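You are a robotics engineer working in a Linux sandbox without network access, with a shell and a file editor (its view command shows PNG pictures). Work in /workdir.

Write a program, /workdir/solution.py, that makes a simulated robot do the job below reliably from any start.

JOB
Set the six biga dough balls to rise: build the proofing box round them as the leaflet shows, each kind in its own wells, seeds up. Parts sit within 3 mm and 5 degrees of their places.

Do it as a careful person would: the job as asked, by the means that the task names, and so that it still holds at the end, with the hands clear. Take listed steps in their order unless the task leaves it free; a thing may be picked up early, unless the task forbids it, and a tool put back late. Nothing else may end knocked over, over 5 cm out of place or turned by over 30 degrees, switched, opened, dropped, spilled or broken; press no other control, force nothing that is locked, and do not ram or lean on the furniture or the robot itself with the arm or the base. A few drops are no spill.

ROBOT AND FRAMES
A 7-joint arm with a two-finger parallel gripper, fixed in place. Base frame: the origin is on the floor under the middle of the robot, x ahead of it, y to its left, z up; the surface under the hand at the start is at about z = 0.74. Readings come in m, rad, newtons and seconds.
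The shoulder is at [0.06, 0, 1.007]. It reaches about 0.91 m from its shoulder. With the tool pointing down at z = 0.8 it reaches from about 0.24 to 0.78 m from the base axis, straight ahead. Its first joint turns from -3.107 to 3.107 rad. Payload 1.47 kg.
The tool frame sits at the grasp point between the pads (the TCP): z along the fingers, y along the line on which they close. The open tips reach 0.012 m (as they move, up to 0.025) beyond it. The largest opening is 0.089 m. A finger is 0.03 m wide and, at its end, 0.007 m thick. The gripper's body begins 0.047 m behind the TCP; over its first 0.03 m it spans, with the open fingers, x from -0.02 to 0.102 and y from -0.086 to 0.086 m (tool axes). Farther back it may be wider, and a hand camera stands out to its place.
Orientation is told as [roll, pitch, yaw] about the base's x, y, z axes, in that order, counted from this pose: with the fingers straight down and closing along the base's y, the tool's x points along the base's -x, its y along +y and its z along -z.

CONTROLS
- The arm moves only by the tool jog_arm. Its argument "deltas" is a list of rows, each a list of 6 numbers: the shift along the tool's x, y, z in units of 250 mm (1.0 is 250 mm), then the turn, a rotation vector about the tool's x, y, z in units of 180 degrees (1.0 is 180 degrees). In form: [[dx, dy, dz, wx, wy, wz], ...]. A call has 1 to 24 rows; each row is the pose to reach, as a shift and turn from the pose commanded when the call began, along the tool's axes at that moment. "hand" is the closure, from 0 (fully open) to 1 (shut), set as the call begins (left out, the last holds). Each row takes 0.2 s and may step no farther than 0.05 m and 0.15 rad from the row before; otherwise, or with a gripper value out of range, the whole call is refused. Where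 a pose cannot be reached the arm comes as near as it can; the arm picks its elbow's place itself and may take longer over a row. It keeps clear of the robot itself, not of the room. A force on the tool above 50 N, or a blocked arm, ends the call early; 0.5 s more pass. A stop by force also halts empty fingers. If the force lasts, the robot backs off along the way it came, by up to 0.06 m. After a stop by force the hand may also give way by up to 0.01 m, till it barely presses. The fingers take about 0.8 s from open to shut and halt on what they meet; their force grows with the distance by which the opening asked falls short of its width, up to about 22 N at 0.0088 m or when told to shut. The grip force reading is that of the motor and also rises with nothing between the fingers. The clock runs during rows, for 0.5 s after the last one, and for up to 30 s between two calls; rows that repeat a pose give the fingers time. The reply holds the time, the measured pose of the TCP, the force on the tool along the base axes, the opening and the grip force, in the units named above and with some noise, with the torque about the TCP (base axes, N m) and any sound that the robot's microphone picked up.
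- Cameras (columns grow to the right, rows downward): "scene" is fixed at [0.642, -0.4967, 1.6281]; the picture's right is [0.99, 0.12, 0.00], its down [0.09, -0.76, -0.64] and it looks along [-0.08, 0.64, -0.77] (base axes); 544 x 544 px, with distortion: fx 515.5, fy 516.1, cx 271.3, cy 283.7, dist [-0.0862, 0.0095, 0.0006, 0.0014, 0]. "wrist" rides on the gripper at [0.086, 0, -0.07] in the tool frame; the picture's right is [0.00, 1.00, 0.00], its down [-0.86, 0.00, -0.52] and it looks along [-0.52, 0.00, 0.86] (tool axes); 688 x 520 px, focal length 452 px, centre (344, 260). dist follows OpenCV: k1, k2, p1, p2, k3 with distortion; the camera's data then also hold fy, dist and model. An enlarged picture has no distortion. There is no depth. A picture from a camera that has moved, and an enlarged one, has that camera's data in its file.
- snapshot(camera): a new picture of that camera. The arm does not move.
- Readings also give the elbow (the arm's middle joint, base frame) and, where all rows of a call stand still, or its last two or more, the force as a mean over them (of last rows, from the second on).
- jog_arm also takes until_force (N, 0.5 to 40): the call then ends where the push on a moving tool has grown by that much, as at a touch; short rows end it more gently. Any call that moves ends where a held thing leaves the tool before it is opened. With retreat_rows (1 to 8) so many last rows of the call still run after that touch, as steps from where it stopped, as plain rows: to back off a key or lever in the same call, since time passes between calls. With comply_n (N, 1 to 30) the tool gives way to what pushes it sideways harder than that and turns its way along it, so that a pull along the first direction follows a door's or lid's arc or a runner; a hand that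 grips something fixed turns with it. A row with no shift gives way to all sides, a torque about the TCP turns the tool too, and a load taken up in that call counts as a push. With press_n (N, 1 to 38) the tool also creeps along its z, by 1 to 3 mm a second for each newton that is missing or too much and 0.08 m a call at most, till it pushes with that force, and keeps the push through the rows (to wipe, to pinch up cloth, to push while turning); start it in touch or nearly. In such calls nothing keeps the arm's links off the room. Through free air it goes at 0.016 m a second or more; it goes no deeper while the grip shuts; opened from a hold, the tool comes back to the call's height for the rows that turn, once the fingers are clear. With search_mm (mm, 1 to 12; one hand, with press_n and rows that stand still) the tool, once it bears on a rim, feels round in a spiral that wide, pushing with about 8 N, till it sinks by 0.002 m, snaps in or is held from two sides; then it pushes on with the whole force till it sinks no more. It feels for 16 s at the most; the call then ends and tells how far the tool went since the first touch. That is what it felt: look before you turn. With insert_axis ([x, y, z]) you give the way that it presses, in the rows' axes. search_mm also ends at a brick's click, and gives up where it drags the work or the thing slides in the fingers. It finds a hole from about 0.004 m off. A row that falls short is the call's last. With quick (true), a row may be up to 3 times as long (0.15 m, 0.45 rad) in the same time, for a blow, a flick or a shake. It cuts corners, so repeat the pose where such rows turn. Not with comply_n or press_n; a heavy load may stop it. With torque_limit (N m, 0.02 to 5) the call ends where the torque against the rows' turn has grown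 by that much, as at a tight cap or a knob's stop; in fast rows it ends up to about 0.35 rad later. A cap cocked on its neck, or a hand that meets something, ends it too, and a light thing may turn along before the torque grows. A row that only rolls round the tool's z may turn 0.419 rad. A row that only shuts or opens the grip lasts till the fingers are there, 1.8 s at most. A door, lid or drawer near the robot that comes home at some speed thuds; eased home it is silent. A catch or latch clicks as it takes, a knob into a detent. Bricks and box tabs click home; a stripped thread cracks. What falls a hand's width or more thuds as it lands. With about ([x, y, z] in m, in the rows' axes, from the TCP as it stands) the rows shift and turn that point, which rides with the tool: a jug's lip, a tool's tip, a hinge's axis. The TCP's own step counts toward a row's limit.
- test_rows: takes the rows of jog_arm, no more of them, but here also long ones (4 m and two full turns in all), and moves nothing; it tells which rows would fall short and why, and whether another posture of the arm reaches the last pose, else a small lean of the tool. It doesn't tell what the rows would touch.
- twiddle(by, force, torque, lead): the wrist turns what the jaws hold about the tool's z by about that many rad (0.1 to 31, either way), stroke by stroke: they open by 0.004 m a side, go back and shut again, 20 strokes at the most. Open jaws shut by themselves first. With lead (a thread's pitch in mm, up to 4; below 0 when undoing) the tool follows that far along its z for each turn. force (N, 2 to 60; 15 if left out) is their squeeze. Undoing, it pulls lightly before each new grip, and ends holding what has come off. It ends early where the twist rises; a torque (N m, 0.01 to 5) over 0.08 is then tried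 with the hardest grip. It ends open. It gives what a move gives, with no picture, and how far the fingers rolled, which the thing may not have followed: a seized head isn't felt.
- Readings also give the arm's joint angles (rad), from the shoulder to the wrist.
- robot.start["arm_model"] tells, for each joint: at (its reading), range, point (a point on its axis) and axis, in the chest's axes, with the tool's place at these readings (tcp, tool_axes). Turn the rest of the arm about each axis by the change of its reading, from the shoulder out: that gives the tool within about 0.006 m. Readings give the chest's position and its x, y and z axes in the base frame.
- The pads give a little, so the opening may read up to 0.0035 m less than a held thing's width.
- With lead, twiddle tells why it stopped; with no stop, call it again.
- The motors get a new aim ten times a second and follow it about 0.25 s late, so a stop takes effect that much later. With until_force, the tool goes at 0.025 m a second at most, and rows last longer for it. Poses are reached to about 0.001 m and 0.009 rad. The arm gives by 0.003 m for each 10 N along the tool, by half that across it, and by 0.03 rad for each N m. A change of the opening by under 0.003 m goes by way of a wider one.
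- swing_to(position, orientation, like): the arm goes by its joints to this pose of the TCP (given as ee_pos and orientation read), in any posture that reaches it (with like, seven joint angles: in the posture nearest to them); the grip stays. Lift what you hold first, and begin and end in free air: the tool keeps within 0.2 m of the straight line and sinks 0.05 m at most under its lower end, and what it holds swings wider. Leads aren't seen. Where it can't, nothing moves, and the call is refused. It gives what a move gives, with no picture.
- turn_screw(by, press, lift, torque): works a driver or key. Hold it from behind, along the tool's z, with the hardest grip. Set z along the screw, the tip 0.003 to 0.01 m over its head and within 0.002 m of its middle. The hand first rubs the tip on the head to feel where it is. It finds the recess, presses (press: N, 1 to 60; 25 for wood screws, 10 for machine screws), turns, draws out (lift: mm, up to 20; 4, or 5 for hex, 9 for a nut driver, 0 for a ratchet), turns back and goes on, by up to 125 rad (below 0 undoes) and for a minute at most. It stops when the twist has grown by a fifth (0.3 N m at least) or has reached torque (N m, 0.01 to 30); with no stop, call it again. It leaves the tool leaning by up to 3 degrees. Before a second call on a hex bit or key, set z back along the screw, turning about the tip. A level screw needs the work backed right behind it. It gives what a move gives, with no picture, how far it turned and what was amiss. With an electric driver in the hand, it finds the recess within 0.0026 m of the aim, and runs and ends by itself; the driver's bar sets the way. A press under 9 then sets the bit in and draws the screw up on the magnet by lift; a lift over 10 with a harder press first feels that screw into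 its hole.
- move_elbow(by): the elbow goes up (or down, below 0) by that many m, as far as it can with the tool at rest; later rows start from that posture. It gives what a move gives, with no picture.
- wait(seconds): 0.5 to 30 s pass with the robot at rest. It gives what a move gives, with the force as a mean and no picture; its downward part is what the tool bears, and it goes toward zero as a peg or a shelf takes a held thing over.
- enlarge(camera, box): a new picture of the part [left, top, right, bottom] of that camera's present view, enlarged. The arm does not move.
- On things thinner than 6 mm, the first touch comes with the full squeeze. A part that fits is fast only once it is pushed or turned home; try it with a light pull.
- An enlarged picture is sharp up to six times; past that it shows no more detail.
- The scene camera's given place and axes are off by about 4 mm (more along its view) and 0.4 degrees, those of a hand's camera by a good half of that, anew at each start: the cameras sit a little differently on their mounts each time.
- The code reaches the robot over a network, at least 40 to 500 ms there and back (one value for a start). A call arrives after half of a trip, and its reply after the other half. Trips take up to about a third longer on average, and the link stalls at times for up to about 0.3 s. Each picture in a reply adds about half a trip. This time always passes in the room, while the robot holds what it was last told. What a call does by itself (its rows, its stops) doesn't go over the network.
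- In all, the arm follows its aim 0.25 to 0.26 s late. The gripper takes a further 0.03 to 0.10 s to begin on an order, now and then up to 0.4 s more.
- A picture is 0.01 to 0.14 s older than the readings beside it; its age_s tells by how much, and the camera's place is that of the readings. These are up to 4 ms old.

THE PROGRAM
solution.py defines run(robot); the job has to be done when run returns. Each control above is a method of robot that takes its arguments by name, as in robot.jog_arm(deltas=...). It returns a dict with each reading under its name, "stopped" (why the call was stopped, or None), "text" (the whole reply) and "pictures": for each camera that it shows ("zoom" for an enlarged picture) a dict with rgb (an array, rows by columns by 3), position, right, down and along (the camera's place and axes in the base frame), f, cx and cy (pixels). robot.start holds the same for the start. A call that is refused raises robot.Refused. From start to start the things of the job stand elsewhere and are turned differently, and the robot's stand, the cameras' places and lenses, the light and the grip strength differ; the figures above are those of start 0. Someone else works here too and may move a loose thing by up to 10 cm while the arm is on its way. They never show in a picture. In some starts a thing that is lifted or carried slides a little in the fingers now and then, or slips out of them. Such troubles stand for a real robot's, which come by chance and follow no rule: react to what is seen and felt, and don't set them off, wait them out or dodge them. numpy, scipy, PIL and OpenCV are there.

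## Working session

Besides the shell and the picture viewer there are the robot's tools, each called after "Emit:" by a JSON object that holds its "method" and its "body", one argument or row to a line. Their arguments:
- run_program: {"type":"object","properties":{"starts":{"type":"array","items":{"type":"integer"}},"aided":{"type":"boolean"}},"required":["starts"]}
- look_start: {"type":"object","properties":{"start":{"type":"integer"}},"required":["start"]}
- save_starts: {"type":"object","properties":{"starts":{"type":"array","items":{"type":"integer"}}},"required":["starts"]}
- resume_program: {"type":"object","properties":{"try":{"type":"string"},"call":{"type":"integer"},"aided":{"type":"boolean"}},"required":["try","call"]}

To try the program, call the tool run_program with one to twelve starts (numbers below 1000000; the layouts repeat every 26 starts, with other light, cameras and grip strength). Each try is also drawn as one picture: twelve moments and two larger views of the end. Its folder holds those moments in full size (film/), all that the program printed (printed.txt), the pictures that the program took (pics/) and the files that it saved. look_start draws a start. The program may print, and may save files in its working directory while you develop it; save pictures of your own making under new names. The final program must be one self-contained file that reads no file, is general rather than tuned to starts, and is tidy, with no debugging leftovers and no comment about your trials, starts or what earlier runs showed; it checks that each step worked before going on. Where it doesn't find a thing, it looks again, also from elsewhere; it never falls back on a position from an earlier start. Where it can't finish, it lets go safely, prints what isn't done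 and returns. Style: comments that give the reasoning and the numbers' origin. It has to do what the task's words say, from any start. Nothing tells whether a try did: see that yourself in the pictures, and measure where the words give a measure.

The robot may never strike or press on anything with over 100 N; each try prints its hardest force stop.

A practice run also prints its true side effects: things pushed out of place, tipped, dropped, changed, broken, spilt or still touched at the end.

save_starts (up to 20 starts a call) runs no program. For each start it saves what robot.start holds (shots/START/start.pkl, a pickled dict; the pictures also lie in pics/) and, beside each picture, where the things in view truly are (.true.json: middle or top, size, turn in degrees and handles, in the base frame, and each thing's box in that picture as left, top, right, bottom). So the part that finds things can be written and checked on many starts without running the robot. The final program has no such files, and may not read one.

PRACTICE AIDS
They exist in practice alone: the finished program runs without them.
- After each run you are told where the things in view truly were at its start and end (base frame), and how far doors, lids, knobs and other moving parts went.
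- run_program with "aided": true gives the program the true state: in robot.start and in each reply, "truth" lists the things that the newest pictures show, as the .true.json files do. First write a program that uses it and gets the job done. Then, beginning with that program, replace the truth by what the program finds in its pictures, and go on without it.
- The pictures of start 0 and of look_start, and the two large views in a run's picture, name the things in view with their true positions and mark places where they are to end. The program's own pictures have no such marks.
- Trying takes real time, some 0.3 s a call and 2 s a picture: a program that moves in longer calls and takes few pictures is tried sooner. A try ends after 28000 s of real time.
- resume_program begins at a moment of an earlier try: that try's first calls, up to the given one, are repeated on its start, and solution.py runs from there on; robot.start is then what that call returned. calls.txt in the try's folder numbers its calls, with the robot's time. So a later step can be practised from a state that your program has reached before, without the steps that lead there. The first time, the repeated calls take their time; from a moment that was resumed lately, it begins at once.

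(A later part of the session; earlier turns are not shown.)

```bash
cd /workdir; cat dev/src/60_kinds.py dev/src/65_find.py
```

```text
# --------------------------------------------------------------------------------------
# Kinds of things, and how each is held
# --------------------------------------------------------------------------------------

class Grip:
    """A way to hold a part: the tool's pose in the part's frame, and the width held.

    The pads' middle line runs through point, and the tips end that far beyond it (mm).
    A hand that leans outward reaches farther, so a light part may be taken with the pads
    askew by some degrees; it turns flat to them as it comes free."""

    def __init__(self, point, beyond, width, yaw, pitch=0, roll=0, askew=0, cost=0.0):
        axes = tool_axes(yaw * DEG, pitch * DEG) @ turn((roll * DEG, 0, 0))
        self.width, self.cost = width * MM, cost + bool(askew) + abs(askew) / 10
        depth = beyond * MM - tip_depth(self.width)
        self.tool = pose(np.array(point) * MM + depth * axes[:, 2], axes)
        pivot = pose((0, 0, -depth))
        self.taking = self.tool @ pivot @ pose(axes=turn((askew * DEG, 0, 0))) @ inverse(pivot)


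def cross_grips(offsets, z, beyonds, width, askews):
    """Grips across a long part. offsets tell how far from its middle, towards the camera;
    the first is the best, as the camera then sees an end and the part hangs level."""
    return [Grip((-s * offset, 0, z), beyond, width, 90 - 90 * s, pitch, askew=askew,
                 cost=0.2 * (beyonds[0] - beyond) + abs(pitch) / 6 + abs(offset - offsets[0]) / 20)
            for offset, s, beyond, pitch, askew
            in itertools.product(offsets, (1, -1), beyonds, (0, 18, -18), askews)]


ASKEW = (0, 5, -5, 9, -9, 13, -13, 17, -17, 21, -21)

# Tints as ranges of log(red / green) and log(blue / green), both less the table's, and of
# how speckled the surface is. Measured on the parts, with a margin.
SPECK = 5.5 * MM            # the size of the dough's specks between the seeds
ANY = (-9, 9)
GREEN = ((-0.09, 0.08), (-0.1, 0.1), ANY)
PALE = ((0.09, 0.23), (0.11, 0.3), ANY)
STEELY = ((0.03, 0.23), (0.05, 0.33), ANY)      # steel also mirrors some of the table
WOODEN = ((0.24, 0.55), (-0.4, 0.03), ANY)
FLOURY = ((0.1, 0.5), (-0.3, 0.27), ANY)
BRICK_RED = ((0.57, 1), (-0.35, 0), ANY)
SKY_BLUE = ((-0.5, -0.08), (0.15, 0.55), ANY)
DOUGHY = ((0.1, 0.24), (0.02, 0.22), (-9, 0.04))
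BLUE_SEEDS = ((0.09, 0.25), (0.11, 0.36), (0.07, 9))
BROWN_SEEDS = ((0.27, 0.65), (-0.18, 0.15), (0.07, 9))


class Kind:
    """What is known of a kind of thing; lengths are given in mm.

    count   how many there are
    face    the height at which its tint shows from above
    turns   how many turns about its z leave it the same
    entry   how deep it goes into its seat
    doubt   how far a picture may misjudge its distance when it is held
    levels  the heights over the table at which it may stand
    floor   the height at which it comes to lie if it falls into the box
    The slacks tell how far a picture may correct its pose at rest and in the hand (mm, mrad)."""

    def __init__(self, name, count, shape, tint, face, grips=(), turns=2, entry=0, doubt=0.7,
                 levels=(0,), floor=None, rest_slack=(8, 8, 1, 2, 2, 80),
                 hand_slack=(4, 0.7, 3, 8, 60, 8)):
        self.name, self.count, self.shape, self.grips = name, count, shape, grips
        self.tint, self.face, self.entry, self.doubt = tint, face * MM, entry * MM, doubt * MM
        self.levels, self.floor = TABLE + np.array(levels) * MM, floor and TABLE + floor * MM
        self.turns = [level(0, 0, 0, 2 * np.pi * k / turns) for k in range(turns)]
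        self.rest_slack, self.hand_slack = np.array(rest_slack) * MM, np.array(hand_slack) * MM

    def proof(self, where):
        """The support that tells it from look-alikes."""
        if self.shape is BALL:
            return 0.29 if in_box(where) else 0.53      # poppy seeds have nearly the pan's hue
        # Lying down, so small a shape as the thermometer fits much by chance.
        return 0.6 if self.shape is THERMOMETER and tilt_of(where) > 30 * DEG else 0.45


class Thing:
    def __init__(self, kind):
        self.kind, self.where = kind, np.eye(4)
        self.home = self.where              # where it last stood on the table
        self.lost = True                    # where is not to be trusted
        self.host = self.seat = None        # the thing that it has been set in, and its place there

    def rides_on(self, other):
        return self.host is not None and (self.host is other or self.host.rides_on(other))

    @property
    def cloud(self):
        return apply(self.where, self.kind.shape.cloud)


def ball_kind(name, tint):
    grips = [Grip((0, 0, z), 3, 48, yaw, pitch, roll, cost=cost) for yaw in range(0, 360, 15)
             for pitch in (0, 12, 24, 30, 36, 45, -12, -24)
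             for z, roll, cost in ((12, 0, 0), (16, 0, 0.3), (18.5, 0, 1), (18.5, 11, 1.3), (18.5, -11, 1.3))]
    return Kind(f"{name} dough ball", 2, BALL, tint, 26, grips, turns=24, levels=(6,), floor=48,
                rest_slack=(8, 8, 8, 0, 0, 0))


def thermometer_grips():
    """The head is held by its rim, leaning so that the camera sees the stem from the side.

    Where the head lies flat, on the block or on its face, only the pads' lower corners reach
    down to the rim. Held by its faces it cannot go into the lid, but it can be fetched from
    far out."""
    grips = []
    for yaw in range(0, 360, 15):
        heading = turn(UP * yaw * DEG)
        grips += [Grip((0, 0, 65), beyond, 42, yaw, -lean, cost=(11 - beyond) / 4)
                  for lean in (0, 15, 27, 36, 45, 54, 72, 90, 105, 120) for beyond in (11, 7)]
        for lean in (15, 27, 36, 45, 54):
            # The middle of the tips, with the corner 5 mm past the axis and 2 mm clear.
            out, up = 16 * np.cos(lean * DEG) - 5, 16 * np.sin(lean * DEG) + 2
            grips += [Grip(heading @ (out, 0, 58.5 + up), 0, 42, yaw, -lean, cost=2.5),
                      Grip(heading @ (out, 0, 71.8 - up), 0, 42, yaw, lean - 180, cost=2.5)]
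        for roll, askew in itertools.product((90, -90), (0, 12, -12, 22, -22, 32, -32)):
            grips.append(Grip(heading @ (0, 13 * np.sign(roll), 65), 8, 13, yaw, roll=roll,
                              askew=askew, cost=1))
    return grips


def pane_kind(name, shape):
    """The camera stands 86 mm out from the fingers and has to see the pane's end face. Grips
    nearer to the end, or leaning along the pane, reach farther where the stand is askew."""
    grips = [Grip((s * (from_end - shape.box[1, 0] / MM), 0, 92), 18, 5, 90 - 90 * s, pitch, cost=cost)
             for from_end, pitch, cost in ((72, 0, 0), (48, 0, 0.5), (48, -18, 1)) for s in (1, -1)]
    return Kind(name, 2, shape, SKY_BLUE, 94, grips, entry=98, levels=(8,),
                rest_slack=(8, 8, 1, 20, 4, 80))


K_BASE = Kind("proofing box base", 1, BASE, PALE, 20)
K_TILE = Kind("terracotta warming tile", 1, TILE, BRICK_RED, 14,
              cross_grips((0, 14, -14, 28, -28), 11, (7, 4), 54, ASKEW[:5]), entry=6, floor=22)
K_RAIL = Kind("wooden rail", 2, RAIL, WOODEN, 14,
              cross_grips((24, 50, -10), 14, (4, 2), 14, ASKEW), entry=10, floor=24)
K_PAN = Kind("roll pan", 1, PAN, PALE, 20,
             [Grip((x, s * 72, 9), 0, 2, yaw, cost=abs(x) / 30)
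              for x in (0, -25, 25) for s in (1, -1) for yaw in (0, 180)],
             floor=40, hand_slack=(4, 1.5, 3, 60, 40, 15))
FLOURED = ball_kind("floured", DOUGHY)
POPPY = ball_kind("poppy seed", BLUE_SEEDS)
FLAX = ball_kind("flax seed", BROWN_SEEDS)
K_LONG = pane_kind("long side pane", LONG_PANE)
K_SHORT = pane_kind("short side pane", SHORT_PANE)
PANES = (K_LONG, K_SHORT)
K_LID = Kind("proofing box lid", 1, LID, SKY_BLUE, 13,
             [Grip((0, 0, 28), 10.5 - abs(pitch) / 6, 34.4, yaw, pitch,
                   cost=0.3 * (yaw % 180 == 0) + abs(pitch) / 10)
              for yaw in range(0, 360, 90) for pitch in (0, 18, -18)],
             entry=8, floor=116, hand_slack=(4, 1, 3, 20, 60, 60))
K_THERMOMETER = Kind("dial thermometer", 1, THERMOMETER, STEELY, 68, thermometer_grips(),
                     turns=24, entry=58.5, doubt=3, levels=(-47, 6.5), floor=76,
                     rest_slack=(8, 8, 4, 150, 150, 150), hand_slack=(4, 1, 4, 40, 150, 40))
K_RACK = Kind("pane stand", 1, RACK, None, 32)      # hidden by the panes, and told by them
K_BLOCK = Kind("thermometer block", 1, BLOCK, WOODEN, 45, turns=4)
K_BOARD = Kind("floured board", 1, BOARD, FLOURY, 12)
K_LEAFLET = Kind("leaflet", 1, LEAFLET, PALE, 10, turns=1)

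# The order in which things are looked for: those found first rule out look-alikes.
KINDS = (K_BASE, K_PAN, K_LID, K_TILE, K_LEAFLET, K_LONG, K_SHORT, K_RACK, K_RAIL,
         POPPY, FLAX, FLOURED, K_BOARD, K_BLOCK, K_THERMOMETER)


# --------------------------------------------------------------------------------------
# Finding things
# --------------------------------------------------------------------------------------

CELL = 4 * MM               # the grid of the maps that show the table from above


def likeness(view, tint, scale):
    """From 0 to 1, how well each pixel fits a tint; scale is in pixels per metre."""
    hues, specks = view.hues - view.lens.cast, 0
    if tint[2] != ANY:
        grey = view.log[..., 1]
        specks = blurred(np.minimum(grey - despeckled(grey, SPECK * scale), 0.3), 3 * MM * scale)
        hues = blurred(hues, 2 * MM * scale)
    match = np.prod([np.clip(np.minimum(value - low, high - value) / 0.04 + 0.5, 0, 1)
                     * np.ones_like(view.free, np.float32)
                     for value, (low, high) in zip((hues[..., 0], hues[..., 1], specks), tint)], 0)
    # Floured dough is the brightest thing on the table; where it is overexposed, it has no hue.
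    return np.maximum(match, (view.rgb.max(2) > 248) & (tint is DOUGHY))


class Overhead:
    """A part of the table as seen from straight above, pieced together from views."""

    def __init__(self, views, outline):
        """outline holds points on the table; things are looked for within their hull."""
        self.views, self.corner = views, outline.min(0) - 0.1
        self.size = tuple(int(side / CELL) for side in outline.max(0) + 0.1 - self.corner)
        self.within = self.region(outline)

    def region(self, outline):
        mask = np.zeros(self.size[::-1], np.uint8)
        return cv2.fillConvexPoly(mask, cv2.convexHull(self.cells(outline)), 1)

    def cells(self, points):
        return ((points[..., :2] - self.corner) / CELL).round().astype(np.int32)

    def place(self, column, row):
        return self.corner + CELL * np.array([column, row]).T

    def bare_table(self):
        """Points at which the views show the table's green; stray green elsewhere is left out."""
        green = cv2.erode(np.uint8(self.map(GREEN, TABLE) > 0.2), np.ones((3, 3), np.uint8))
        _, patch = cv2.connectedComponents(cv2.dilate(green, np.ones((21, 21), np.uint8)))
        if not green.any():
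            raise Trouble("the table is not seen")
        return self.place(*np.nonzero(green & (patch == np.bincount(patch[green > 0]).argmax()))[::-1])

    def map(self, tint, z, known=()):
        """+0.5 where the views show the tint at height z, -0.5 where not, 0 where unseen.

        Pixels that show a known thing count against the tint, but only a little, as that
        thing may be hiding the one looked for."""
        total = 0
        cells = np.array([[CELL, 0, self.corner[0]], [0, CELL, self.corner[1]], [0, 0, z], [0, 0, 1]])
        for view in self.views:
            taken = view.cover([*known, *view.load])
            match = likeness(view, tint, view.focal[0] / (view.eye[2] - z)) * (1 - taken) - 0.5
            weight = view.free * (1 - np.float32(0.8) * taken)
            lens = np.vstack([np.c_[np.diag(view.focal), view.centre], (0, 0, 1)])
            total += cv2.warpPerspective(np.dstack([match * weight, weight]).astype(np.float32),
                                         lens @ inverse(view.camera)[:3] @ cells, self.size,
                                         flags=cv2.INTER_LINEAR | cv2.WARP_INVERSE_MAP)
        return total[..., 0] / np.maximum(total[..., 1], 0.2)

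    def sightings(self, kind, z, known, most, within):
        """(score, pose) where the kind's footprint has its tint and the surroundings do not."""
        tinted = self.map(kind.tint, z + kind.face, known)
        radius = np.hypot(*kind.shape.corners.T[:2]).max()
        half = int(radius / CELL) + 5
        yaws = np.arange(0, 2 * np.pi / len(kind.turns), max(2 * CELL / radius, 4 * DEG))
        scores = []
        for yaw in yaws:
            inside = np.zeros((2 * half + 1,) * 2, np.uint8)
            for solid in kind.shape.solids:
                flat = apply(level(0, 0, 0, yaw), solid.corners)[:, :2] / CELL + half
                cv2.fillConvexPoly(inside, cv2.convexHull((16 * flat).astype(np.int32)), 1, shift=4)
            around = cv2.dilate(inside, np.ones((7, 7), np.uint8)) - inside
            if kind is K_THERMOMETER:       # lying down, its head fills only the middle
                inside = cv2.erode(inside, np.ones((5, 5), np.uint8))
            kernel = np.float32(inside / inside.sum() - around / around.sum())
            scores.append(cv2.filter2D(tinted, -1, kernel, borderType=cv2.BORDER_CONSTANT))
        best, which, found = np.max(scores, 0) * within, np.argmax(scores, 0), []
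        while len(found) < most and best.max() > 0.1:
            row, column = np.unravel_index(best.argmax(), best.shape)
            found.append((best.max(), level(*self.place(column, row), z, yaws[which[row, column]])))
            span = np.maximum(0.9 * kind.shape.box[1, :2], 0.02)
            spent = apply(found[-1][1], [(*span * c, 0) for c in CORNERS])
            cv2.fillConvexPoly(best, self.cells(spent), 0)
        return found

    def identify(self, kind, figure, known, count, box=None):
        """The poses of up to count things of a kind, with the shape figure, the surest first.

        known lists the (shape, pose) of other things. With box, the base's pose, they are
        also looked for in the box."""
        carrier = {BALL: BOARD, THERMOMETER: BLOCK}.get(kind.shape)
        areas = [(z, self.within, [p for p in known if p[0] is not carrier]) for z in kind.levels]
        if box is not None and kind.floor:
            areas.append((kind.floor, self.region(apply(box, BASE.corners)),
                          [p for p in known if p[0] is kind.shape]))
        spare = 10 if kind is FLOURED else 2        # flour and steel have the same tint
        matches = []
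        for z, within, masks in areas:
            for tinted, where in self.sightings(kind, z, masks, count + spare, within):
                matches.append((tinted, pin_down(kind, figure, where, self.views, known)))
        found = []
        for tinted, match in sorted(matches, key=lambda m: -m[0] - 2 * m[1].support):
            note("   cand", kind.name, tinted, match.support, match.where[:3, 3] / MM)
            if match.support > kind.proof(match.where) \
                    and all(distance(match.where, w) > 0.03 for w in found):
                found.append(match.where)
        return found[:count]


def thermometer_rests(x, y, z=TABLE):
    """The ways in which the thermometer can lie on a surface with its head over a point: on
    its rim and its stem's tip, on its rim alone, and on its face."""
    for tilt, height, headings in ((72, 22, 24), (90, 21, 24), (180, 6.5, 1)):
        for k in range(headings):
            axes = turn(UP * 2 * np.pi * k / headings) @ turn((0, tilt * DEG, 0))
            yield pose(np.array([x, y, z + height * MM]) - axes @ THERMOMETER_HEAD, axes)


def lies_over(where):
    """Whether a thing lies on its side, rather than standing on either end."""
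    return abs(where[2, 2]) < 0.8


def locate_thermometer(where, views, hiding):
    """The height of its head tells whether it lies on the table or the lid, or stands in its block."""
    x, y, z = apply(where, THERMOMETER_HEAD)
    rests = thermometer_rests(x, y, TABLE if z < TABLE + 0.1 else TABLE + LID_TOP * MM)
    if 0.05 < z - TABLE < 0.1:
        rests, hiding = [level(x, y, TABLE + 6.5 * MM)], hiding + [(BLOCK, level(x, y, TABLE))]
    tried = [search(THERMOMETER, rest, views[-3:], (14 * MM, 14 * MM, 0), hiding, finest=2 * MM)
             for rest in rests]
    fits = [fit(THERMOMETER, t.where, views, np.r_[3, 3, 2, lies_over(t.where) * np.r_[40, 40, 150]] * MM,
                3 * MM, hiding, pose(apply(t.where, THERMOMETER_HEAD)))
            for t in sorted(tried, key=lambda t: -t.support)[:6]]
    return max(fits, key=lambda f: f.support)


def pin_down(kind, figure, where, views, hiding):
    """Matches a kind's edges to the views, from a sighting that may be a centimetre off."""
    views = [view for view in views if view.shows(apply(where, kind.shape.corners)).mean() > 0.2]
    if not views:
        return Fit(where, 0, 0)
    if kind.shape is BALL:
        return locate_ball(where, views, (14 * MM, 14 * MM, 6 * MM), hiding)
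    if kind is K_THERMOMETER:
        return locate_thermometer(where, views, hiding)
    # What has fallen into the box may lie across its ridges.
    slack = kind.rest_slack * (2, 2, 1, 0, 0, 1) + in_box(where) * np.array([0, 0, 5, 100, 100, 0]) * MM
    if kind is K_LEAFLET and where[:2, 1] @ where[:2, 3] < 0:       # it faces the robot
        where = where @ level(0, 0, 0, np.pi)
    if kind in PANES or kind is K_LEAFLET:
        # These stand tall, so their tint hardly tells where they end.
        where, spans = level(*where[:3, 3], yaw_of(where)), (0.04 if kind in PANES else 0.12, 0.004, 0)
        for reach in (10 * MM,) if kind in PANES else (40 * MM, 15 * MM):
            where = fit(kind.shape, where, views, slack * (0, 1, 0, 0, 0, 1), reach, hiding, where).where
        where = search(kind.shape, where, views, spans, hiding, where[:3, :3], 2 * MM).where
    for reach in np.array((12, 8, 4) if in_box(where) else (5, 3) if kind in PANES else (12, 4)) * MM:
        found = fit(figure, where, views, slack, reach, hiding, level(*where[:3, 3], yaw_of(where)))
        where = found.where
    return found
```

```bash
cd /workdir; cat dev/src/70_cell.py dev/src/75_watch.py
```

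```text
# --------------------------------------------------------------------------------------
# Getting about without touching anything
# --------------------------------------------------------------------------------------

CAMERA_AT = np.array([0.086, 0, -0.07])    # the hand's camera in the tool frame
CAMERA_LEAN = 31.1 * DEG                   # between its line of sight and the fingers
OVERHEAD = 15 * MM                         # room kept over the tallest part on the way


def looking_at(target, reach, yaw, pitch=CAMERA_LEAN):
    """The tool's pose that puts target in the middle of the picture."""
    axes = tool_axes(yaw, pitch)
    sight = axes @ np.array([-np.sin(CAMERA_LEAN), 0, np.cos(CAMERA_LEAN)])
    return pose(np.asarray(target) - reach * sight - axes @ CAMERA_AT, axes)


def backed(tool, by):
    return shifted(tool, -by * tool[:3, 2])


def lean_of(tool):
    return np.arccos(np.clip(-tool[2, 2], -1, 1))


def box_corners(boxes):
    pick = np.array(list(itertools.product((0, 1), repeat=3)))
    return boxes[:, pick, (0, 1, 2)].reshape(-1, 3)


def box_distance(points, boxes):
    """The least distance between any point and any box."""
    outside = np.maximum(boxes[:, :1] - points, points - boxes[:, 1:])
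    return np.sqrt(np.square(np.maximum(outside, 0)).sum(2).min(initial=1.0))


class Cell:
    """The arm, its camera, and what is known to stand on the table."""

    def __init__(self, robot):
        self.robot, self.arm, self.lens = robot, Arm(robot), Lens()
        self.things = [Thing(kind) for kind in KINDS for _ in range(kind.count)]
        self.held = self.in_hand = None     # the thing held, and its pose in the tool frame
        self.table = np.zeros((0, 2))       # points at which the table has been seen bare
        self.walls = np.zeros((0, 3))       # each row times (x, y, 1) is the distance from one

    def picture(self):
        view = View({**self.arm.reading, **self.robot.snapshot(camera="wrist")}, "wrist", self.lens)
        if self.held:
            view.load = [(self.held.kind.shape, view.tool @ self.in_hand)]
        return view

    def others(self, thing):
        return [t for t in self.things if t is not thing and t is not self.held]

    def obstacles(self, besides=None, near=None):
        cloud = np.vstack([np.zeros((0, 3))] + [t.cloud for t in self.others(besides)])
        return cloud if near is None else cloud[np.hypot(*(cloud - near[:3, 3]).T[:2]) < 0.35]

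    def from_walls(self, points):
        return (points[:, :2] @ self.walls[:, :2].T + self.walls[:, 2]).min(1, initial=1.0)

    def room(self, tool, gap, cloud, laden=False):
        """How far the hand, and what it holds if laden, is from table, walls and cloud."""
        boxes = hand_boxes(gap)
        corners = apply(tool, box_corners(boxes))
        near = ((cloud > corners.min(0) - 0.03) & (cloud < corners.max(0) + 0.03)).all(1)
        least = min(corners[:, 2].min() - TABLE, self.from_walls(corners).min(),
                    box_distance(apply(inverse(tool), cloud[near]), boxes))
        if laden and self.held:
            shape, where = self.held.kind.shape, tool @ self.in_hand
            least = min(least, self.from_walls(apply(where, shape.corners)).min(),
                        box_distance(apply(inverse(where), cloud), shape.box[None]))
        return least

    def ceiling(self):
        """The height above which there is nothing but the leaflet."""
        tops = [(t.kind.shape.corners @ t.where[2, :3]).max() + t.where[2, 3] for t in self.things
                if t.kind is not K_LEAFLET and t is not self.held]
        return max(tops + [TABLE + POST_TOP * MM]) + OVERHEAD

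    def aloft(self, tool, gap, laden):
        """The pose from which the hand can travel: over a load, or back along the fingers."""
        corners = box_corners(hand_boxes(gap))
        if laden and self.held:
            corners = np.vstack([corners, apply(self.in_hand, self.held.kind.shape.corners)])
        short = max(self.ceiling() - apply(tool, corners)[:, 2].min(), 0)
        aside = np.zeros(2) if laden and self.held else tool[:2, 2] / tool[2, 2]
        way = np.r_[aside / max(np.linalg.norm(aside) / 0.7, 1), 1]
        return self.arm.within_reach(shifted(tool, short * way)) if short else tool

    def goes_straight(self, start, goal):
        """Large parts are carried level and in a line; the joints' own way is surer otherwise."""
        return self.held is not None and max(lean_of(start), lean_of(goal)) < 10 * DEG

    def leg(self, start, goal):
        """Poses on the way from start to goal."""
        first, last = self.arm.posture(start), self.arm.posture(goal)
        if last is None:
            return None
        first = self.arm.joints if first is None else first
        shares = np.linspace(0, 1, int(np.abs(last - first).max() / 0.15) + 6)[1:-1]
        poses = [self.arm.forward(first + s * (last - first))[0] for s in shares]
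        if self.goes_straight(start, goal):
            for s, p in zip(shares, poses):
                p[:3, 3] = start[:3, 3] + s * (goal[:3, 3] - start[:3, 3])
        return poses

    def rise(self):
        up = self.aloft(self.arm.aim, self.arm.gap, True)
        if distance(up, self.arm.aim) > 2 * MM:
            self.arm.move(up, step=0.025)

    def travel(self, goal):
        """Goes to a pose aloft: directly, or by a point higher up and nearer to the robot."""
        self.rise()
        start, cloud = self.arm.aim, self.obstacles()
        (a, _), (b, _) = self.arm.bearing(start[:3, 3]), self.arm.bearing(goal[:3, 3])
        routes = [[goal]] + [[raised(start, up), raised(goal, up), goal] for up in (0.03, 0.07)]
        for radius, up, p in itertools.product((0.45, 0.36), (0.04, 0.12), (goal, start)):
            z = max(start[2, 3], goal[2, 3]) + up
            via = pose(self.arm.pivots[0] * (1, 1, 0) + turn(UP * (a + b) / 2) @ (radius, 0, z),
                       tool_axes(yaw_of(p)))
            routes.append([via, goal])
        for route in routes:
            legs = [self.leg(*ends) for ends in zip([start] + route, route)]
            if all(leg is not None and all(self.room(p, self.arm.gap, cloud, True) > 10 * MM
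                                           for p in leg) for leg in legs):
                for leg, p in zip(legs, route):
                    try:
                        if self.goes_straight(self.arm.aim, p):
                            self.arm.move(p, spin=self.arm.spin_to(p))
                        else:
                            self.arm.swing(p)
                    except self.robot.Refused:      # the robot found no way of its own
                        note("REFUSED", self.arm.joints, self.arm.posture(p))
                        self.arm.move(*leg, p)
                return
        raise Trouble("no free way for the hand")

    def look_at(self, target, reach, heading=None, pitch=CAMERA_LEAN):
        """Takes a picture of target, as nearly from the wanted side and slant as there is room."""
        arm, cloud = self.arm, self.obstacles()
        self.rise()
        if not self.held and arm.asked_gap < FULL_GAP - 3 * MM:
            arm.set_gap(FULL_GAP)
        heading = yaw_of(arm.aim) if heading is None else heading
        tips = np.arange(-3, 2) * 0.25
        if self.held and self.held.kind.shape.radius > 0.06:
            pitch, tips = 0, (0, 0.12, -0.12)       # a large part would twist out of a tilted hand
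        changes = sorted(itertools.product(np.arange(-8, 8) * np.pi / 8, tips),
                         key=lambda c: abs(c[0]) + 3 * abs(c[1]))
        for turned, tipped in changes:
            tool = looking_at(target, reach, heading + turned, pitch + tipped)
            tool = raised(tool, self.aloft(tool, arm.gap, True)[2, 3] - tool[2, 3])
            if arm.posture(tool) is not None and self.room(tool, arm.gap, cloud, True) > 25 * MM:
                self.travel(tool)
                return self.picture()
        raise Trouble("no place to look from")


# --------------------------------------------------------------------------------------
# Keeping track of where things are
# --------------------------------------------------------------------------------------

HOST_SLACK = (2 * MM, 2 * MM, 0, 0, 0, 0.008)       # for what has been measured well before
WORKSPACE = np.array([(-0.5, -1.1), (1.2, 1.1)])    # a little more than the arm can reach


class Missing(Trouble):
    def __init__(self, thing):
        super().__init__(f"the {thing.kind.name} is not where it was")
        self.thing = thing


def upright_frame(p):
    """The same pose of a round thing, spun about its own axis so that its y is level."""
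    axis = p[:3, 2]
    return pose(p[:3, 3], turn(UP * np.arctan2(axis[1], axis[0])) @ turn((0, tilt_of(p), 0)))


def walls_behind(table, robot):
    """The table stands in a corner of the room: walls rise at its far side and its left end."""
    angle = cv2.minAreaRect(np.float32(table))[2] * DEG
    sides = [turn(UP * (angle + k * np.pi / 2))[:2, :2].T for k in range(4)]
    far, left = max(sides, key=lambda s: s[0] @ (table.mean(0) - robot))
    return np.array([(*-side, (table @ side).max()) for side in (far, left)])


class Watcher(Cell):
    fruitless = 0                           # how often the whole table was searched in vain

    def one(self, kind):
        return next(t for t in self.things if t.kind is kind)

    def in_the_way(self, thing):
        return [(t.kind.shape, t.where) for t in self.others(thing)
                if not (t.lost or t.rides_on(thing))]

    def figure(self, thing):
        """The shape by which a thing is matched, as it is filled by now."""
        riders = [(t.kind.shape, inverse(thing.where) @ t.where) for t in self.things if t.rides_on(thing)]
        return Filled(thing.kind.shape, riders) if riders else thing.kind.shape

    def relocate(self, thing, where):
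        """Notes a thing's new pose; what sits in it has come along."""
        for other in self.things:
            if other.rides_on(thing):
                other.where = where @ inverse(thing.where) @ other.where
        thing.where = upright_frame(where) if lies_over(where) else where

    def match(self, thing, where, views, reach, slack=None, sure=0.0):
        """Measures a thing near a pose; None if it is not there. sure asks for more support."""
        if slack is None:
            # What sits in its seat has a known height.
            slack = thing.kind.rest_slack * (1, 1, not thing.host, 1, 1, 1)
            slack[3:] *= thing.kind is not K_THERMOMETER or lies_over(where)
        if thing.kind.shape is BALL:
            found = locate_ball(where, views, slack[:3], self.in_the_way(thing))
            return found.where if found.firm > 0.95 * thing.kind.proof(where) + sure / 3 else None
        # Seen from above, the base's upper and lower edges lie only 3 mm apart, so a match
        # right where it should be is preferred to one that is about as good.
        fits = [fit(self.figure(thing), where, views, slack, r, self.in_the_way(thing),
                    level(*where[:3, 3], yaw_of(where)))
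                for r in [1.5 * MM] * (thing.kind is K_BASE) + [reach]]
        found = fits[0] if fits[0].support > fits[-1].support - 0.08 else fits[-1]
        return found.where if found.support > 0.4 + sure and found.firm > 0.2 + sure else None

    def refit(self, thing, views, reach=6 * MM, slack=None, sure=0.0):
        """Measures a thing anew; if it is not quite where it was, looks round there first."""
        where = self.match(thing, thing.where, views, reach, slack, sure)
        if where is None:
            near = search(self.figure(thing), thing.where, views[-1:], (0.014, 0.014, 0),
                          self.in_the_way(thing), finest=1 * MM, by_hue=in_box(thing.where))
            where = self.match(thing, near.where, views[-1:], reach, sure=max(sure, 0.2))
        if where is None:
            raise Missing(thing)
        self.relocate(thing, where)

    def size_up(self, ball):
        """Looks at a ball from three sides to see how it lies."""
        middle = apply(ball.where, BALL.middle)
        facing = self.arm.bearing(middle)[0] + np.pi
        views = [self.look_at(middle, 0.24, facing + side, CAMERA_LEAN - slant * DEG)
                 for side, slant in ((-1.2, 40), (1.2, 40), (np.pi, 30))]
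        found = lean_ball(ball.where, views, self.in_the_way(ball))
        if found.support < ball.kind.proof(ball.where):
            raise Missing(ball)
        self.relocate(ball, found.where)

    def survey(self, offset):
        """Pictures from straight above, along two arcs round the robot as far as the table goes.

        Walls may stand at its far edges, so the hand stays 0.1 m inside the part already seen."""
        arm, views = self.arm, []
        foot = arm.pivots[0] * (1, 1, 0)
        first = arm.bearing(self.robot.start["ee_pos"])[0] + offset
        spots = [foot + turn(UP * (first + 0.38 * k)) @ (radius, 0, TABLE)
                 for k in sorted(range(-7, 8), key=abs) for radius in (0.42, 0.66)]
        open_spots = [0]
        while open_spots:
            spot = spots.pop(open_spots[0])
            try:
                views.append(self.look_at(spot, 0.54, arm.bearing(spot)[0] + np.pi))
            except Trouble:
                if not views:
                    raise
            self.lens.balance(views)
            bare = Overhead(views, WORKSPACE).bare_table()
            self.table = np.unique(np.vstack([self.table, bare]), axis=0)
            sides = ConvexHull(self.table).equations
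            sides[:, 2] += 0.1 * (sides @ (*foot[:2], 1) < 0)
            open_spots = sorted((k for k, s in enumerate(spots) if (sides @ (*s[:2], 1)).max() < 0),
                                key=lambda k: np.linalg.norm(spots[k] - spot))
        self.walls = walls_behind(self.table, foot[:2])
        return views

    def seek(self, things, views, outline):
        """Looks in the views for those of the things that are lost, within an outline on the table."""
        overhead, base, block = Overhead(views, outline), self.one(K_BASE), self.one(K_BLOCK)
        for kind in KINDS:
            lost = [t for t in things if t.kind is kind and t.lost]
            if kind is K_RACK:
                self.place_stand()
            if not (lost and kind.tint):
                continue
            box = base.where if not base.lost and distance(lost[0].where, base.where) < 0.25 else None
            found = overhead.identify(kind, self.figure(lost[0]), self.in_the_way(lost[0]), len(lost), box)
            for thing, where in zip(lost, found):
                # Of the turns that look alike, the one nearest to how it stood.
                where = min((where @ turned for turned in kind.turns),
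                            key=lambda p: abs(wrap(yaw_of(p) - yaw_of(thing.where))))
                self.relocate(thing, where)
                thing.lost, thing.host, thing.seat = False, None, None
                if kind is K_THERMOMETER and block.lost and tilt_of(where) < 30 * DEG:
                    block.where, block.lost = level(*where[:2, 3], TABLE), False    # hidden by the dial
                note("FOUND", kind.name, where[:3, 3] / MM, yaw_of(where) / DEG, tilt_of(where) / DEG)

    def loose_panes(self):
        return [t for t in self.others(None) if t.kind in PANES and not (t.lost or t.host)]

    def place_stand(self):
        stand, panes = self.one(K_RACK), [t.where for t in self.loose_panes()]
        if len(panes) == 4:
            stand.where, stand.lost = level(*np.mean(panes, 0)[:2, 3], TABLE, yaw_of(panes[0])), False

    def confirm(self, views):
        """Measures anew all that stands loose; what is in view but not in its place is lost."""
        for thing in self.others(None):
            if thing.kind.tint and not (thing.lost or thing.host):
                found = pin_down(thing.kind, self.figure(thing), thing.where, views, self.in_the_way(thing))
                if found.support > thing.kind.proof(found.where):
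                    self.relocate(thing, found.where)
                elif found.support:
                    note("LOST", thing.kind.name, found.support)
                    thing.lost = True

    def take_stock(self):
        """Looks over the whole table, if need be a second time from other places."""
        views = []
        for offset in (0, 0.19):
            views += self.survey(offset)
            self.confirm(views)
            self.seek(self.things, views, self.table)
            if not any(t.lost for t in self.things if t.kind.grips or t.kind is K_BASE):
                break
        return views

    def look_round(self, thing, place):
        """Looks for a thing near a place. Another worker moves it by 0.1 m at most."""
        point = apply(place, thing.kind.shape.middle)
        near = self.table[np.hypot(*(self.table - point[:2]).T) < 0.25]
        facing, views = self.arm.bearing(point)[0] + np.pi, []
        for side, slant in ((0, 0), (1.3, 20), (-1.3, 20), (np.pi, 10)):
            views.append(self.look_at(point, 0.28 + thing.kind.shape.radius, facing + side,
                                      CAMERA_LEAN - slant * DEG))
            if len(views) > 1:
                self.seek([thing], views, np.vstack([near, point[:2]]))
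                if not thing.lost:
                    return

    def find(self, *kinds):
        """Makes sure that all things of these kinds are known."""
        for thing in [t for kind in kinds for t in self.things if t.kind is kind]:
            if thing.lost and thing.where[2, 3] > 0:        # it has been seen before
                self.look_round(thing, thing.where)
            if thing.lost and thing.kind is FLOURED and not self.one(K_BOARD).lost:
                self.look_round(thing, self.one(K_BOARD).where)     # white on white, from near
            if thing.lost:
                self.take_stock()
            if thing.lost:
                self.fruitless += 1
                raise Trouble(f"a {thing.kind.name} is nowhere to be seen")

    def calibrate(self, views):
        """Fits the camera's mounting to the base, seen from all round."""
        base = self.one(K_BASE)
        middle = base.where[:3, 3] + 0.05 * UP
        facing = self.arm.bearing(middle)[0] + np.pi
        close = [self.look_at(middle, 0.33, facing + side, CAMERA_LEAN - slant * DEG)
                 for side, slant in ((-2.2, 15), (-1, 35), (0, 0), (1, 35), (2.2, 15))]
        base.where = level(*base.where[:2, 3], TABLE, yaw_of(base.where))
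        for reach in (8 * MM, 3 * MM):
            base.where = fit(BASE, base.where, views + close, (0.01, 0.01, 0.002, 0, 0, 0.05),
                             reach, lens_slack=[0.003] * 3 + [0.006] * 3).where
        if any(self.match(base, base.where, [view], 3 * MM, HOST_SLACK) is None for view in close):
            self.lens.fix = np.eye(4)
            raise Missing(base)
        for thing in self.others(base):
            if not thing.lost and thing.kind.grips and thing.kind is not K_THERMOMETER:
                found = pin_down(thing.kind, thing.kind.shape, thing.where, views + close, self.in_the_way(thing))
                thing.where = found.where if found.support > 0.45 else thing.where
```

```bash
cd /workdir; cat dev/src/80_skills.py
```

```text
# --------------------------------------------------------------------------------------
# Choosing grips
# --------------------------------------------------------------------------------------

APPROACH_PLAY = 10 * MM     # the fingers come down this much wider than the part
RELEASE_PLAY = 4 * MM       # and leave this much wider, as there is little room in the box
LAST_STRETCH = 0.04         # so far they come and go along their own direction


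class Planner(Watcher):
    def reaches(self, tool):
        """Whether the arm can work at this pose and lift a part from there. A grip is chosen
        with more to spare, as the part will not sit in it quite as planned."""
        spare = 0.11 if self.held else 0.16
        if any(self.arm.posture(p, spare) is None for p in (tool, raised(tool, 0.03))):
            return False
        lifted = self.arm.within_reach(at_height(tool, self.ceiling() + 0.1))
        return all(self.arm.posture(p) is not None for p in (backed(tool, LAST_STRETCH), lifted))

    def effort(self, tool, width, play, cloud, limit):
        """How awkward it is to bring the hand, open by width and play, to this pose and to
        close it on width; inf where that is over limit."""
        lean, gap = lean_of(tool), width + play
        least = 4 * MM / max(limit - 3 * lean ** 2, 1e-6)       # the room that limit asks for
        least = max(least, 1.0 * MM)
        if lean > (66 if self.held else 58) * DEG or least > 12 * MM:
            return np.inf
        room = min(self.room(tool, gap, cloud), 12 * MM)
        if room < least or not self.reaches(tool) or self.room(tool, width, cloud) <= 0:
            return np.inf
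        near = backed(tool, LAST_STRETCH)
        top = self.aloft(backed(near, 0.02), gap, False)
        for p in [backed(tool, LAST_STRETCH / 2), near, *Arm.line(near, top)]:
            room = min(room, self.room(p, gap, cloud))
            if room < least:
                return np.inf
        return np.inf if self.arm.posture(top) is None else 4 * MM / room + 3 * lean ** 2

    def best_place(self, thing, in_hand, width, places, limit=99):
        """Of the places, with all the turns that leave the part the same, the easiest."""
        best, chosen = limit, None
        for place in places:
            cloud = self.obstacles(thing, place)
            for turned in thing.kind.turns:
                tool = place @ turned @ inverse(in_hand)
                cost = self.effort(tool, width, RELEASE_PLAY, cloud, best - 0.01)
                if cost < best:
                    best, chosen = cost, place @ turned
        return best, chosen

    def choose_grip(self, thing, where, places, grips=None):
        """The grip that is easiest both for taking a thing at where and for setting it down
        at one of the places, or None."""
        cloud, placing, best, chosen = self.obstacles(thing, where), {}, 99, None
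        grips = thing.kind.grips if grips is None else grips
        for grip in sorted(grips, key=lambda g: g.cost + lean_of(where @ g.taking)):
            # Grips that differ only by a turn that leaves the part the same set it down alike.
            alike = min(tuple((t @ grip.tool).round(4).flat) for t in thing.kind.turns)
            limit = best - grip.cost - placing.get(alike, 0.33) - 0.01
            cost = self.effort(where @ grip.taking, grip.width, APPROACH_PLAY, cloud, limit)
            if cost < limit:
                if alike not in placing:
                    placing[alike] = self.best_place(thing, inverse(grip.tool), grip.width,
                                                     places, best)[0]
                if grip.cost + cost + placing[alike] < best:
                    best, chosen = grip.cost + cost + placing[alike], grip
        return chosen

    def resting_places(self, thing):
        """Places for a thing at the most open spot in easy reach or, if it does not fit
        there, the place that it came from."""
        spots = self.table[::7]
        spots = spots[np.abs(np.hypot(*(spots - self.arm.pivots[0, :2]).T) - 0.48) < 0.1]
        sides = ConvexHull(self.table).equations
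        room = np.min([KDTree(self.obstacles(thing)[:, :2]).query(spots)[0],
                       -(spots @ sides[:, :2].T + sides[:, 2]).max(1),
                       self.from_walls(spots) - 0.1], axis=0)       # the hand needs that much
        x, y = spots[room.argmax()]
        if room.max() < thing.kind.shape.radius + 0.01:
            return [thing.home]
        if thing.kind is K_THERMOMETER:
            # With its stem pointing away, the hand leans outward to take it.
            outward = np.r_[x, y] - self.arm.pivots[0, :2]
            return [p for p in thermometer_rests(x, y) if p[:2, 2] @ outward < -0.2][::2]
        return [level(x, y, TABLE, yaw * DEG) for yaw in range(0, 180, 30)]


# --------------------------------------------------------------------------------------
# Taking and setting down
# --------------------------------------------------------------------------------------

class Bump(Trouble):
    """The hand touched something where all should be free."""


class BadGrip(Trouble):
    """The part has to be put down and taken anew."""


class Builder(Planner):
    def creep(self, goal, step=0.02):
        """A straight move near other things. A light touch ends it, and the hand goes back."""
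        start = self.arm.aim
        stop = self.arm.jog(Arm.line(start, goal, step) + [goal], until_force=4)
        if stop and distance(self.arm.tool, goal) > 2.5 * MM:
            self.arm.move(start, step=0.02)
            raise Bump("the hand touched something on its way")

    def grasp(self, thing, grip):
        """Closes the hand on a thing, measuring its place twice on the way down."""
        arm, gap = self.arm, grip.width + APPROACH_PLAY
        self.rise()
        if abs(arm.asked_gap - gap) > 1 * MM:
            arm.set_gap(gap)
        self.travel(self.aloft(backed(thing.where @ grip.taking, LAST_STRETCH + 0.02), gap, False))
        views = [self.picture()]
        self.refit(thing, views)
        self.creep(backed(thing.where @ grip.taking, LAST_STRETCH))
        views.append(self.picture())
        # A pane matches fairly well anywhere along its length, so more is asked of it.
        self.refit(thing, views, 3 * MM, sure=0.3 * (thing.kind in PANES))
        self.creep(thing.where @ grip.taking, 5 * MM)
        self.shut_on(thing, grip)

    def take(self, thing, grip):
        arm = self.arm
        self.grasp(thing, grip)
        self.held, self.grip = thing, grip
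        self.in_hand = inverse(arm.tool) @ thing.where @ grip.taking @ inverse(grip.tool)
        thing.home = thing.home if thing.host else thing.where
        thing.host = thing.seat = None
        arm.move(raised(arm.aim, 0.03), step=0.012)
        self.rise()
        self.see_load(6 * MM)

    def shut_on(self, thing, grip):
        """Hard parts get the full grip. Dough gets about half: the force grows with the
        opening asked falling short of the width, by 2.5 N a millimetre."""
        arm, soft = self.arm, thing.kind.shape is BALL
        arm.set_gap(grip.width - (6 if soft else 20) * MM)
        if soft and arm.gap < grip.width - 2 * MM:
            arm.set_gap(arm.gap - 5.5 * MM)
        if not self.holds() or not -(12 if soft else 4.5) * MM < arm.gap - grip.width < 3 * MM:
            note("shut to", arm.gap / MM)
            self.open_and_leave(max(grip.width, arm.gap) + APPROACH_PLAY)
            raise Missing(thing)

    def holds(self):
        return self.arm.gap > self.arm.asked_gap + 1.2 * MM

    def open_and_leave(self, gap):
        self.arm.set_gap(gap)
        self.held = None
        self.arm.move(backed(self.arm.aim, LAST_STRETCH), step=0.015)
        self.rise()

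    def see_load(self, reach):
        """Takes a picture and measures in it how the part sits in the fingers."""
        view, kind = self.picture(), self.held.kind
        view.load, last = [], view.tool @ self.in_hand
        pads = view.tool @ pose((0, 0, tip_depth(view.gap) - 10 * MM))

        def measure(slid, swung):
            """A match from one first guess, rated lower the less likely its movement is."""
            guess = raised(pads @ pose(axes=turn((0, swung * DEG, 0))) @ inverse(pads) @ last, -slid * MM)
            found = fit(kind.shape, guess, [view], kind.hand_slack, reach, frame=pads)
            moved = found.where @ inverse(last)
            shift = (apply(moved, pads[:3, 3]) - pads[:3, 3]) / MM
            doubt = np.linalg.norm(shift * (1, 1, 0.2)) + 0.4 * np.linalg.norm(turn_vector(moved)) / DEG
            return found.support - 0.01 * doubt, found

        # It may have slid down between the pads, or swung about the line that joins them.
        if kind.shape is BALL:
            # Only its size tells a ball's distance, and poorly, so a shift counts as a slide.
            found = search(BALL, raised(last, -4 * MM), [view], (0, 2 * MM, 6 * MM),
                           axes=turn(UP * yaw_of(pads)), by_hue=True)
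        else:
            rated = [measure(0, 0)]
            for swings, enough in (((0,), 0.72), ((-5, 5), 0.6), ((-28, -22, -16, -10, 10, 16, 22, 28), 0.4)):
                if max(score for score, _ in rated) < enough + 0.1 * (kind is not K_PAN):
                    rated += [measure(slid, swung) for slid in (0, 4, 8, 12) for swung in swings]
            found = max(rated, key=lambda r: r[0])[1]
        if not self.holds() or found.support < 0.28:
            raise BadGrip(f"the {kind.name} is not seen in the hand")
        self.in_hand, view.load = inverse(view.tool) @ found.where, [(kind.shape, found.where)]
        return view

    def height_over(self, place):
        return (self.arm.tool @ self.in_hand)[2, 3] - place[2, 3]

    def sink(self, depth, step, force=3):
        """Goes straight down until the load touches; returns whether it did."""
        count = max(int(np.ceil(depth / step)), 1)
        stop = self.arm.jog([raised(self.arm.aim, -depth * (k + 1) / count) for k in range(count)],
                            until_force=force)
        if not self.holds():
            raise Trouble(f"the {self.held.kind.name} slipped out")
        return bool(stop)

    def enter(self, place, entry):
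        """Lowers the load from just over the seat's rim to just under it, if it will go."""
        arm, free = self.arm, self.arm.feel()
        rim = raised(arm.aim, entry - self.height_over(place))
        for sweep in range(3):
            touched = self.sink(arm.aim[2, 3] - rim[2, 3] + 3 * MM, 1 * MM)
            push = arm.feel() - free
            note("entry", touched, push, push[3:] @ place[:3, 1], (self.height_over(place) - entry) / MM)
            if not touched and push[2] < 1.5 and abs(push[3:] @ place[:3, 1]) < 0.1:
                # A pane caught by one end swings in the fingers with hardly any force.
                before = self.in_hand
                if self.held.kind in PANES:
                    self.see_load(3 * MM)
                swung = turn_vector(self.in_hand @ inverse(before))[1]
                note("swung", swung / MM)
                return abs(swung) < 0.014
            if sweep < 2:
                # Caught on the rim: lean on it lightly and sweep across the slot.
                size = (1 + 0.5 * sweep) * MM
                arm.jog([shifted(rim, place[:3, :3] @ (x * size, y * size, -1.5 * MM))
                         for x in (0, 1, -1) for y in (0, 1, 2, 1, 0, -1, -2, -1)][1:]
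                        + [raised(rim, -1.5 * MM)])
        return False

    def bed(self, place, unsure):
        """Lowers the load until it rests, slowly over the last stretch; returns how far it
        then is above its place. A pane rubs in its slots, so it is pushed harder."""
        force = 7 if self.held.kind in PANES else 3
        for _ in range(5):
            before = self.height_over(place)
            if not (before - unsure > 5 * MM and self.sink(before - unsure, 5 * MM, force)):
                self.sink(self.height_over(place) + 3 * MM, 1 * MM, force)
            left = self.height_over(place)
            note("left", left / MM)
            if left < 3 * MM or left > before - 1 * MM:
                break
        return left

    def centre(self, place):
        """The arm wanders by a millimetre or so as it sinks. Where no seat guides the load,
        it is lifted a little and set down again if that has happened."""
        for _ in range(2):
            miss = (place - self.arm.tool @ self.in_hand)[:3, 3] * (1, 1, 0)
            note("centre", miss / MM)
            if np.linalg.norm(miss) < 1.2 * MM:
                return
            up = raised(self.arm.aim, 2 * MM)
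            self.arm.move(up, shifted(up, whole_steps(miss, SHIFT_STEP)))
            self.sink(4 * MM, 1 * MM)

    def let_go(self, place):
        self.relocate(self.held, place)
        self.open_and_leave(self.grip.width + RELEASE_PLAY)

    def easiest(self, places):
        """The place for the load. If it sits deeper in the hand than was planned, the fingers
        may touch before it does, and it then drops the last millimetres."""
        for drop in (0, 2 * MM, 4 * MM):
            place = self.best_place(self.held, self.in_hand, self.grip.width,
                                    [raised(p, drop) for p in places])[1]
            if place is not None:
                return raised(place, -drop)
        raise BadGrip(f"the {self.held.kind.name} cannot be set down as it is held")

    def lay_down(self, places):
        """Puts the load down on the table: at one of the places or else as it hangs.
        It may roll or rock there, so it has to be looked for again."""
        arm, thing = self.arm, self.held
        try:
            tool = self.easiest(places) @ inverse(self.in_hand)
        except BadGrip:
            tool = pose(axes=tool_axes(arm.bearing(places[0][:3, 3])[0] + np.pi))
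            load = apply(tool @ self.in_hand, thing.kind.shape.cloud)
            tool[:3, 3] = places[0][:3, 3] - (*load.mean(0)[:2], min(load[:, 2].min(), -0.025))
        self.travel(self.aloft(tool, arm.gap, True))
        self.creep(raised(tool, 0.025))
        self.sink(0.03, 1.5 * MM)
        self.let_go(arm.tool @ self.in_hand)
        thing.lost = True

    def set_down(self, host, seat):
        """Sets the load in a seat of host. Load and host are measured in the same pictures,
        so the arm's own errors, a millimetre or so, drop out."""
        arm, thing, kind = self.arm, self.held, self.held.kind
        place = self.easiest([host.where @ seat])
        turned = inverse(host.where) @ place
        # A ball that lay askew hangs lower than it seems to.
        unsure = (14 if kind.shape is BALL else 5) * MM
        over = raised(turned, kind.entry + unsure)
        # The camera looks back under the hand, so from beyond the seat it sees more of host.
        # The pan hangs to one side and hides that side, so it is moved farther that way.
        above = self.aloft(place @ inverse(self.in_hand), arm.gap, True)
        beyond = above[:3, :3] @ (0.05, self.in_hand[1, 3] * (kind is K_PAN), 0) * (1, 1, 0)
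        self.travel(next((p for p in (shifted(above, beyond), shifted(above, beyond / 2))
                          if arm.posture(p) is not None), above))
        from_above = self.see_load(6 * MM)
        # The lid's glass dulls the edges behind it, and from nearer its lip hides them.
        self.refit(host, [from_above], 5 * MM, HOST_SLACK, sure=-0.1 * (kind is K_LID))
        # The picture tells least well how far the load is from the camera, so further tries
        # are made a little nearer and farther.
        for aside in np.array([0, 1, -1]) * kind.doubt:
            tool = host.where @ over @ inverse(self.in_hand)
            arm.move(at_height(tool, arm.aim[2, 3]))
            self.creep(tool)
            close = self.picture() if kind.shape is BALL else self.see_load(3 * MM)
            if kind is not K_LID:           # from so near, little of host is left to see
                self.refit(host, [from_above, close], 3 * MM, HOST_SLACK, sure=-0.15)
            tool = host.where @ over @ inverse(self.in_hand)
            arm.settle(shifted(tool, aside * unit(tool[:3, 0] * (1, 1, 0))), self.in_hand[:3, 3])
            start, place = arm.aim, host.where @ turned
            if kind.entry == 0 or self.enter(place, kind.entry):
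                # With half of its stem in the hole, the thermometer slides home by itself.
                if self.bed(place, unsure) < (kind.entry / 2 if kind is K_THERMOMETER else 3.5 * MM):
                    if kind.entry == 0 or kind is K_LID:
                        self.centre(place)
                    thing.host, thing.seat = host, seat
                    return self.let_go(place)
            arm.move(start, step=0.02)
            if kind.shape is BALL:
                break
        raise BadGrip(f"the {kind.name} does not go in")
```

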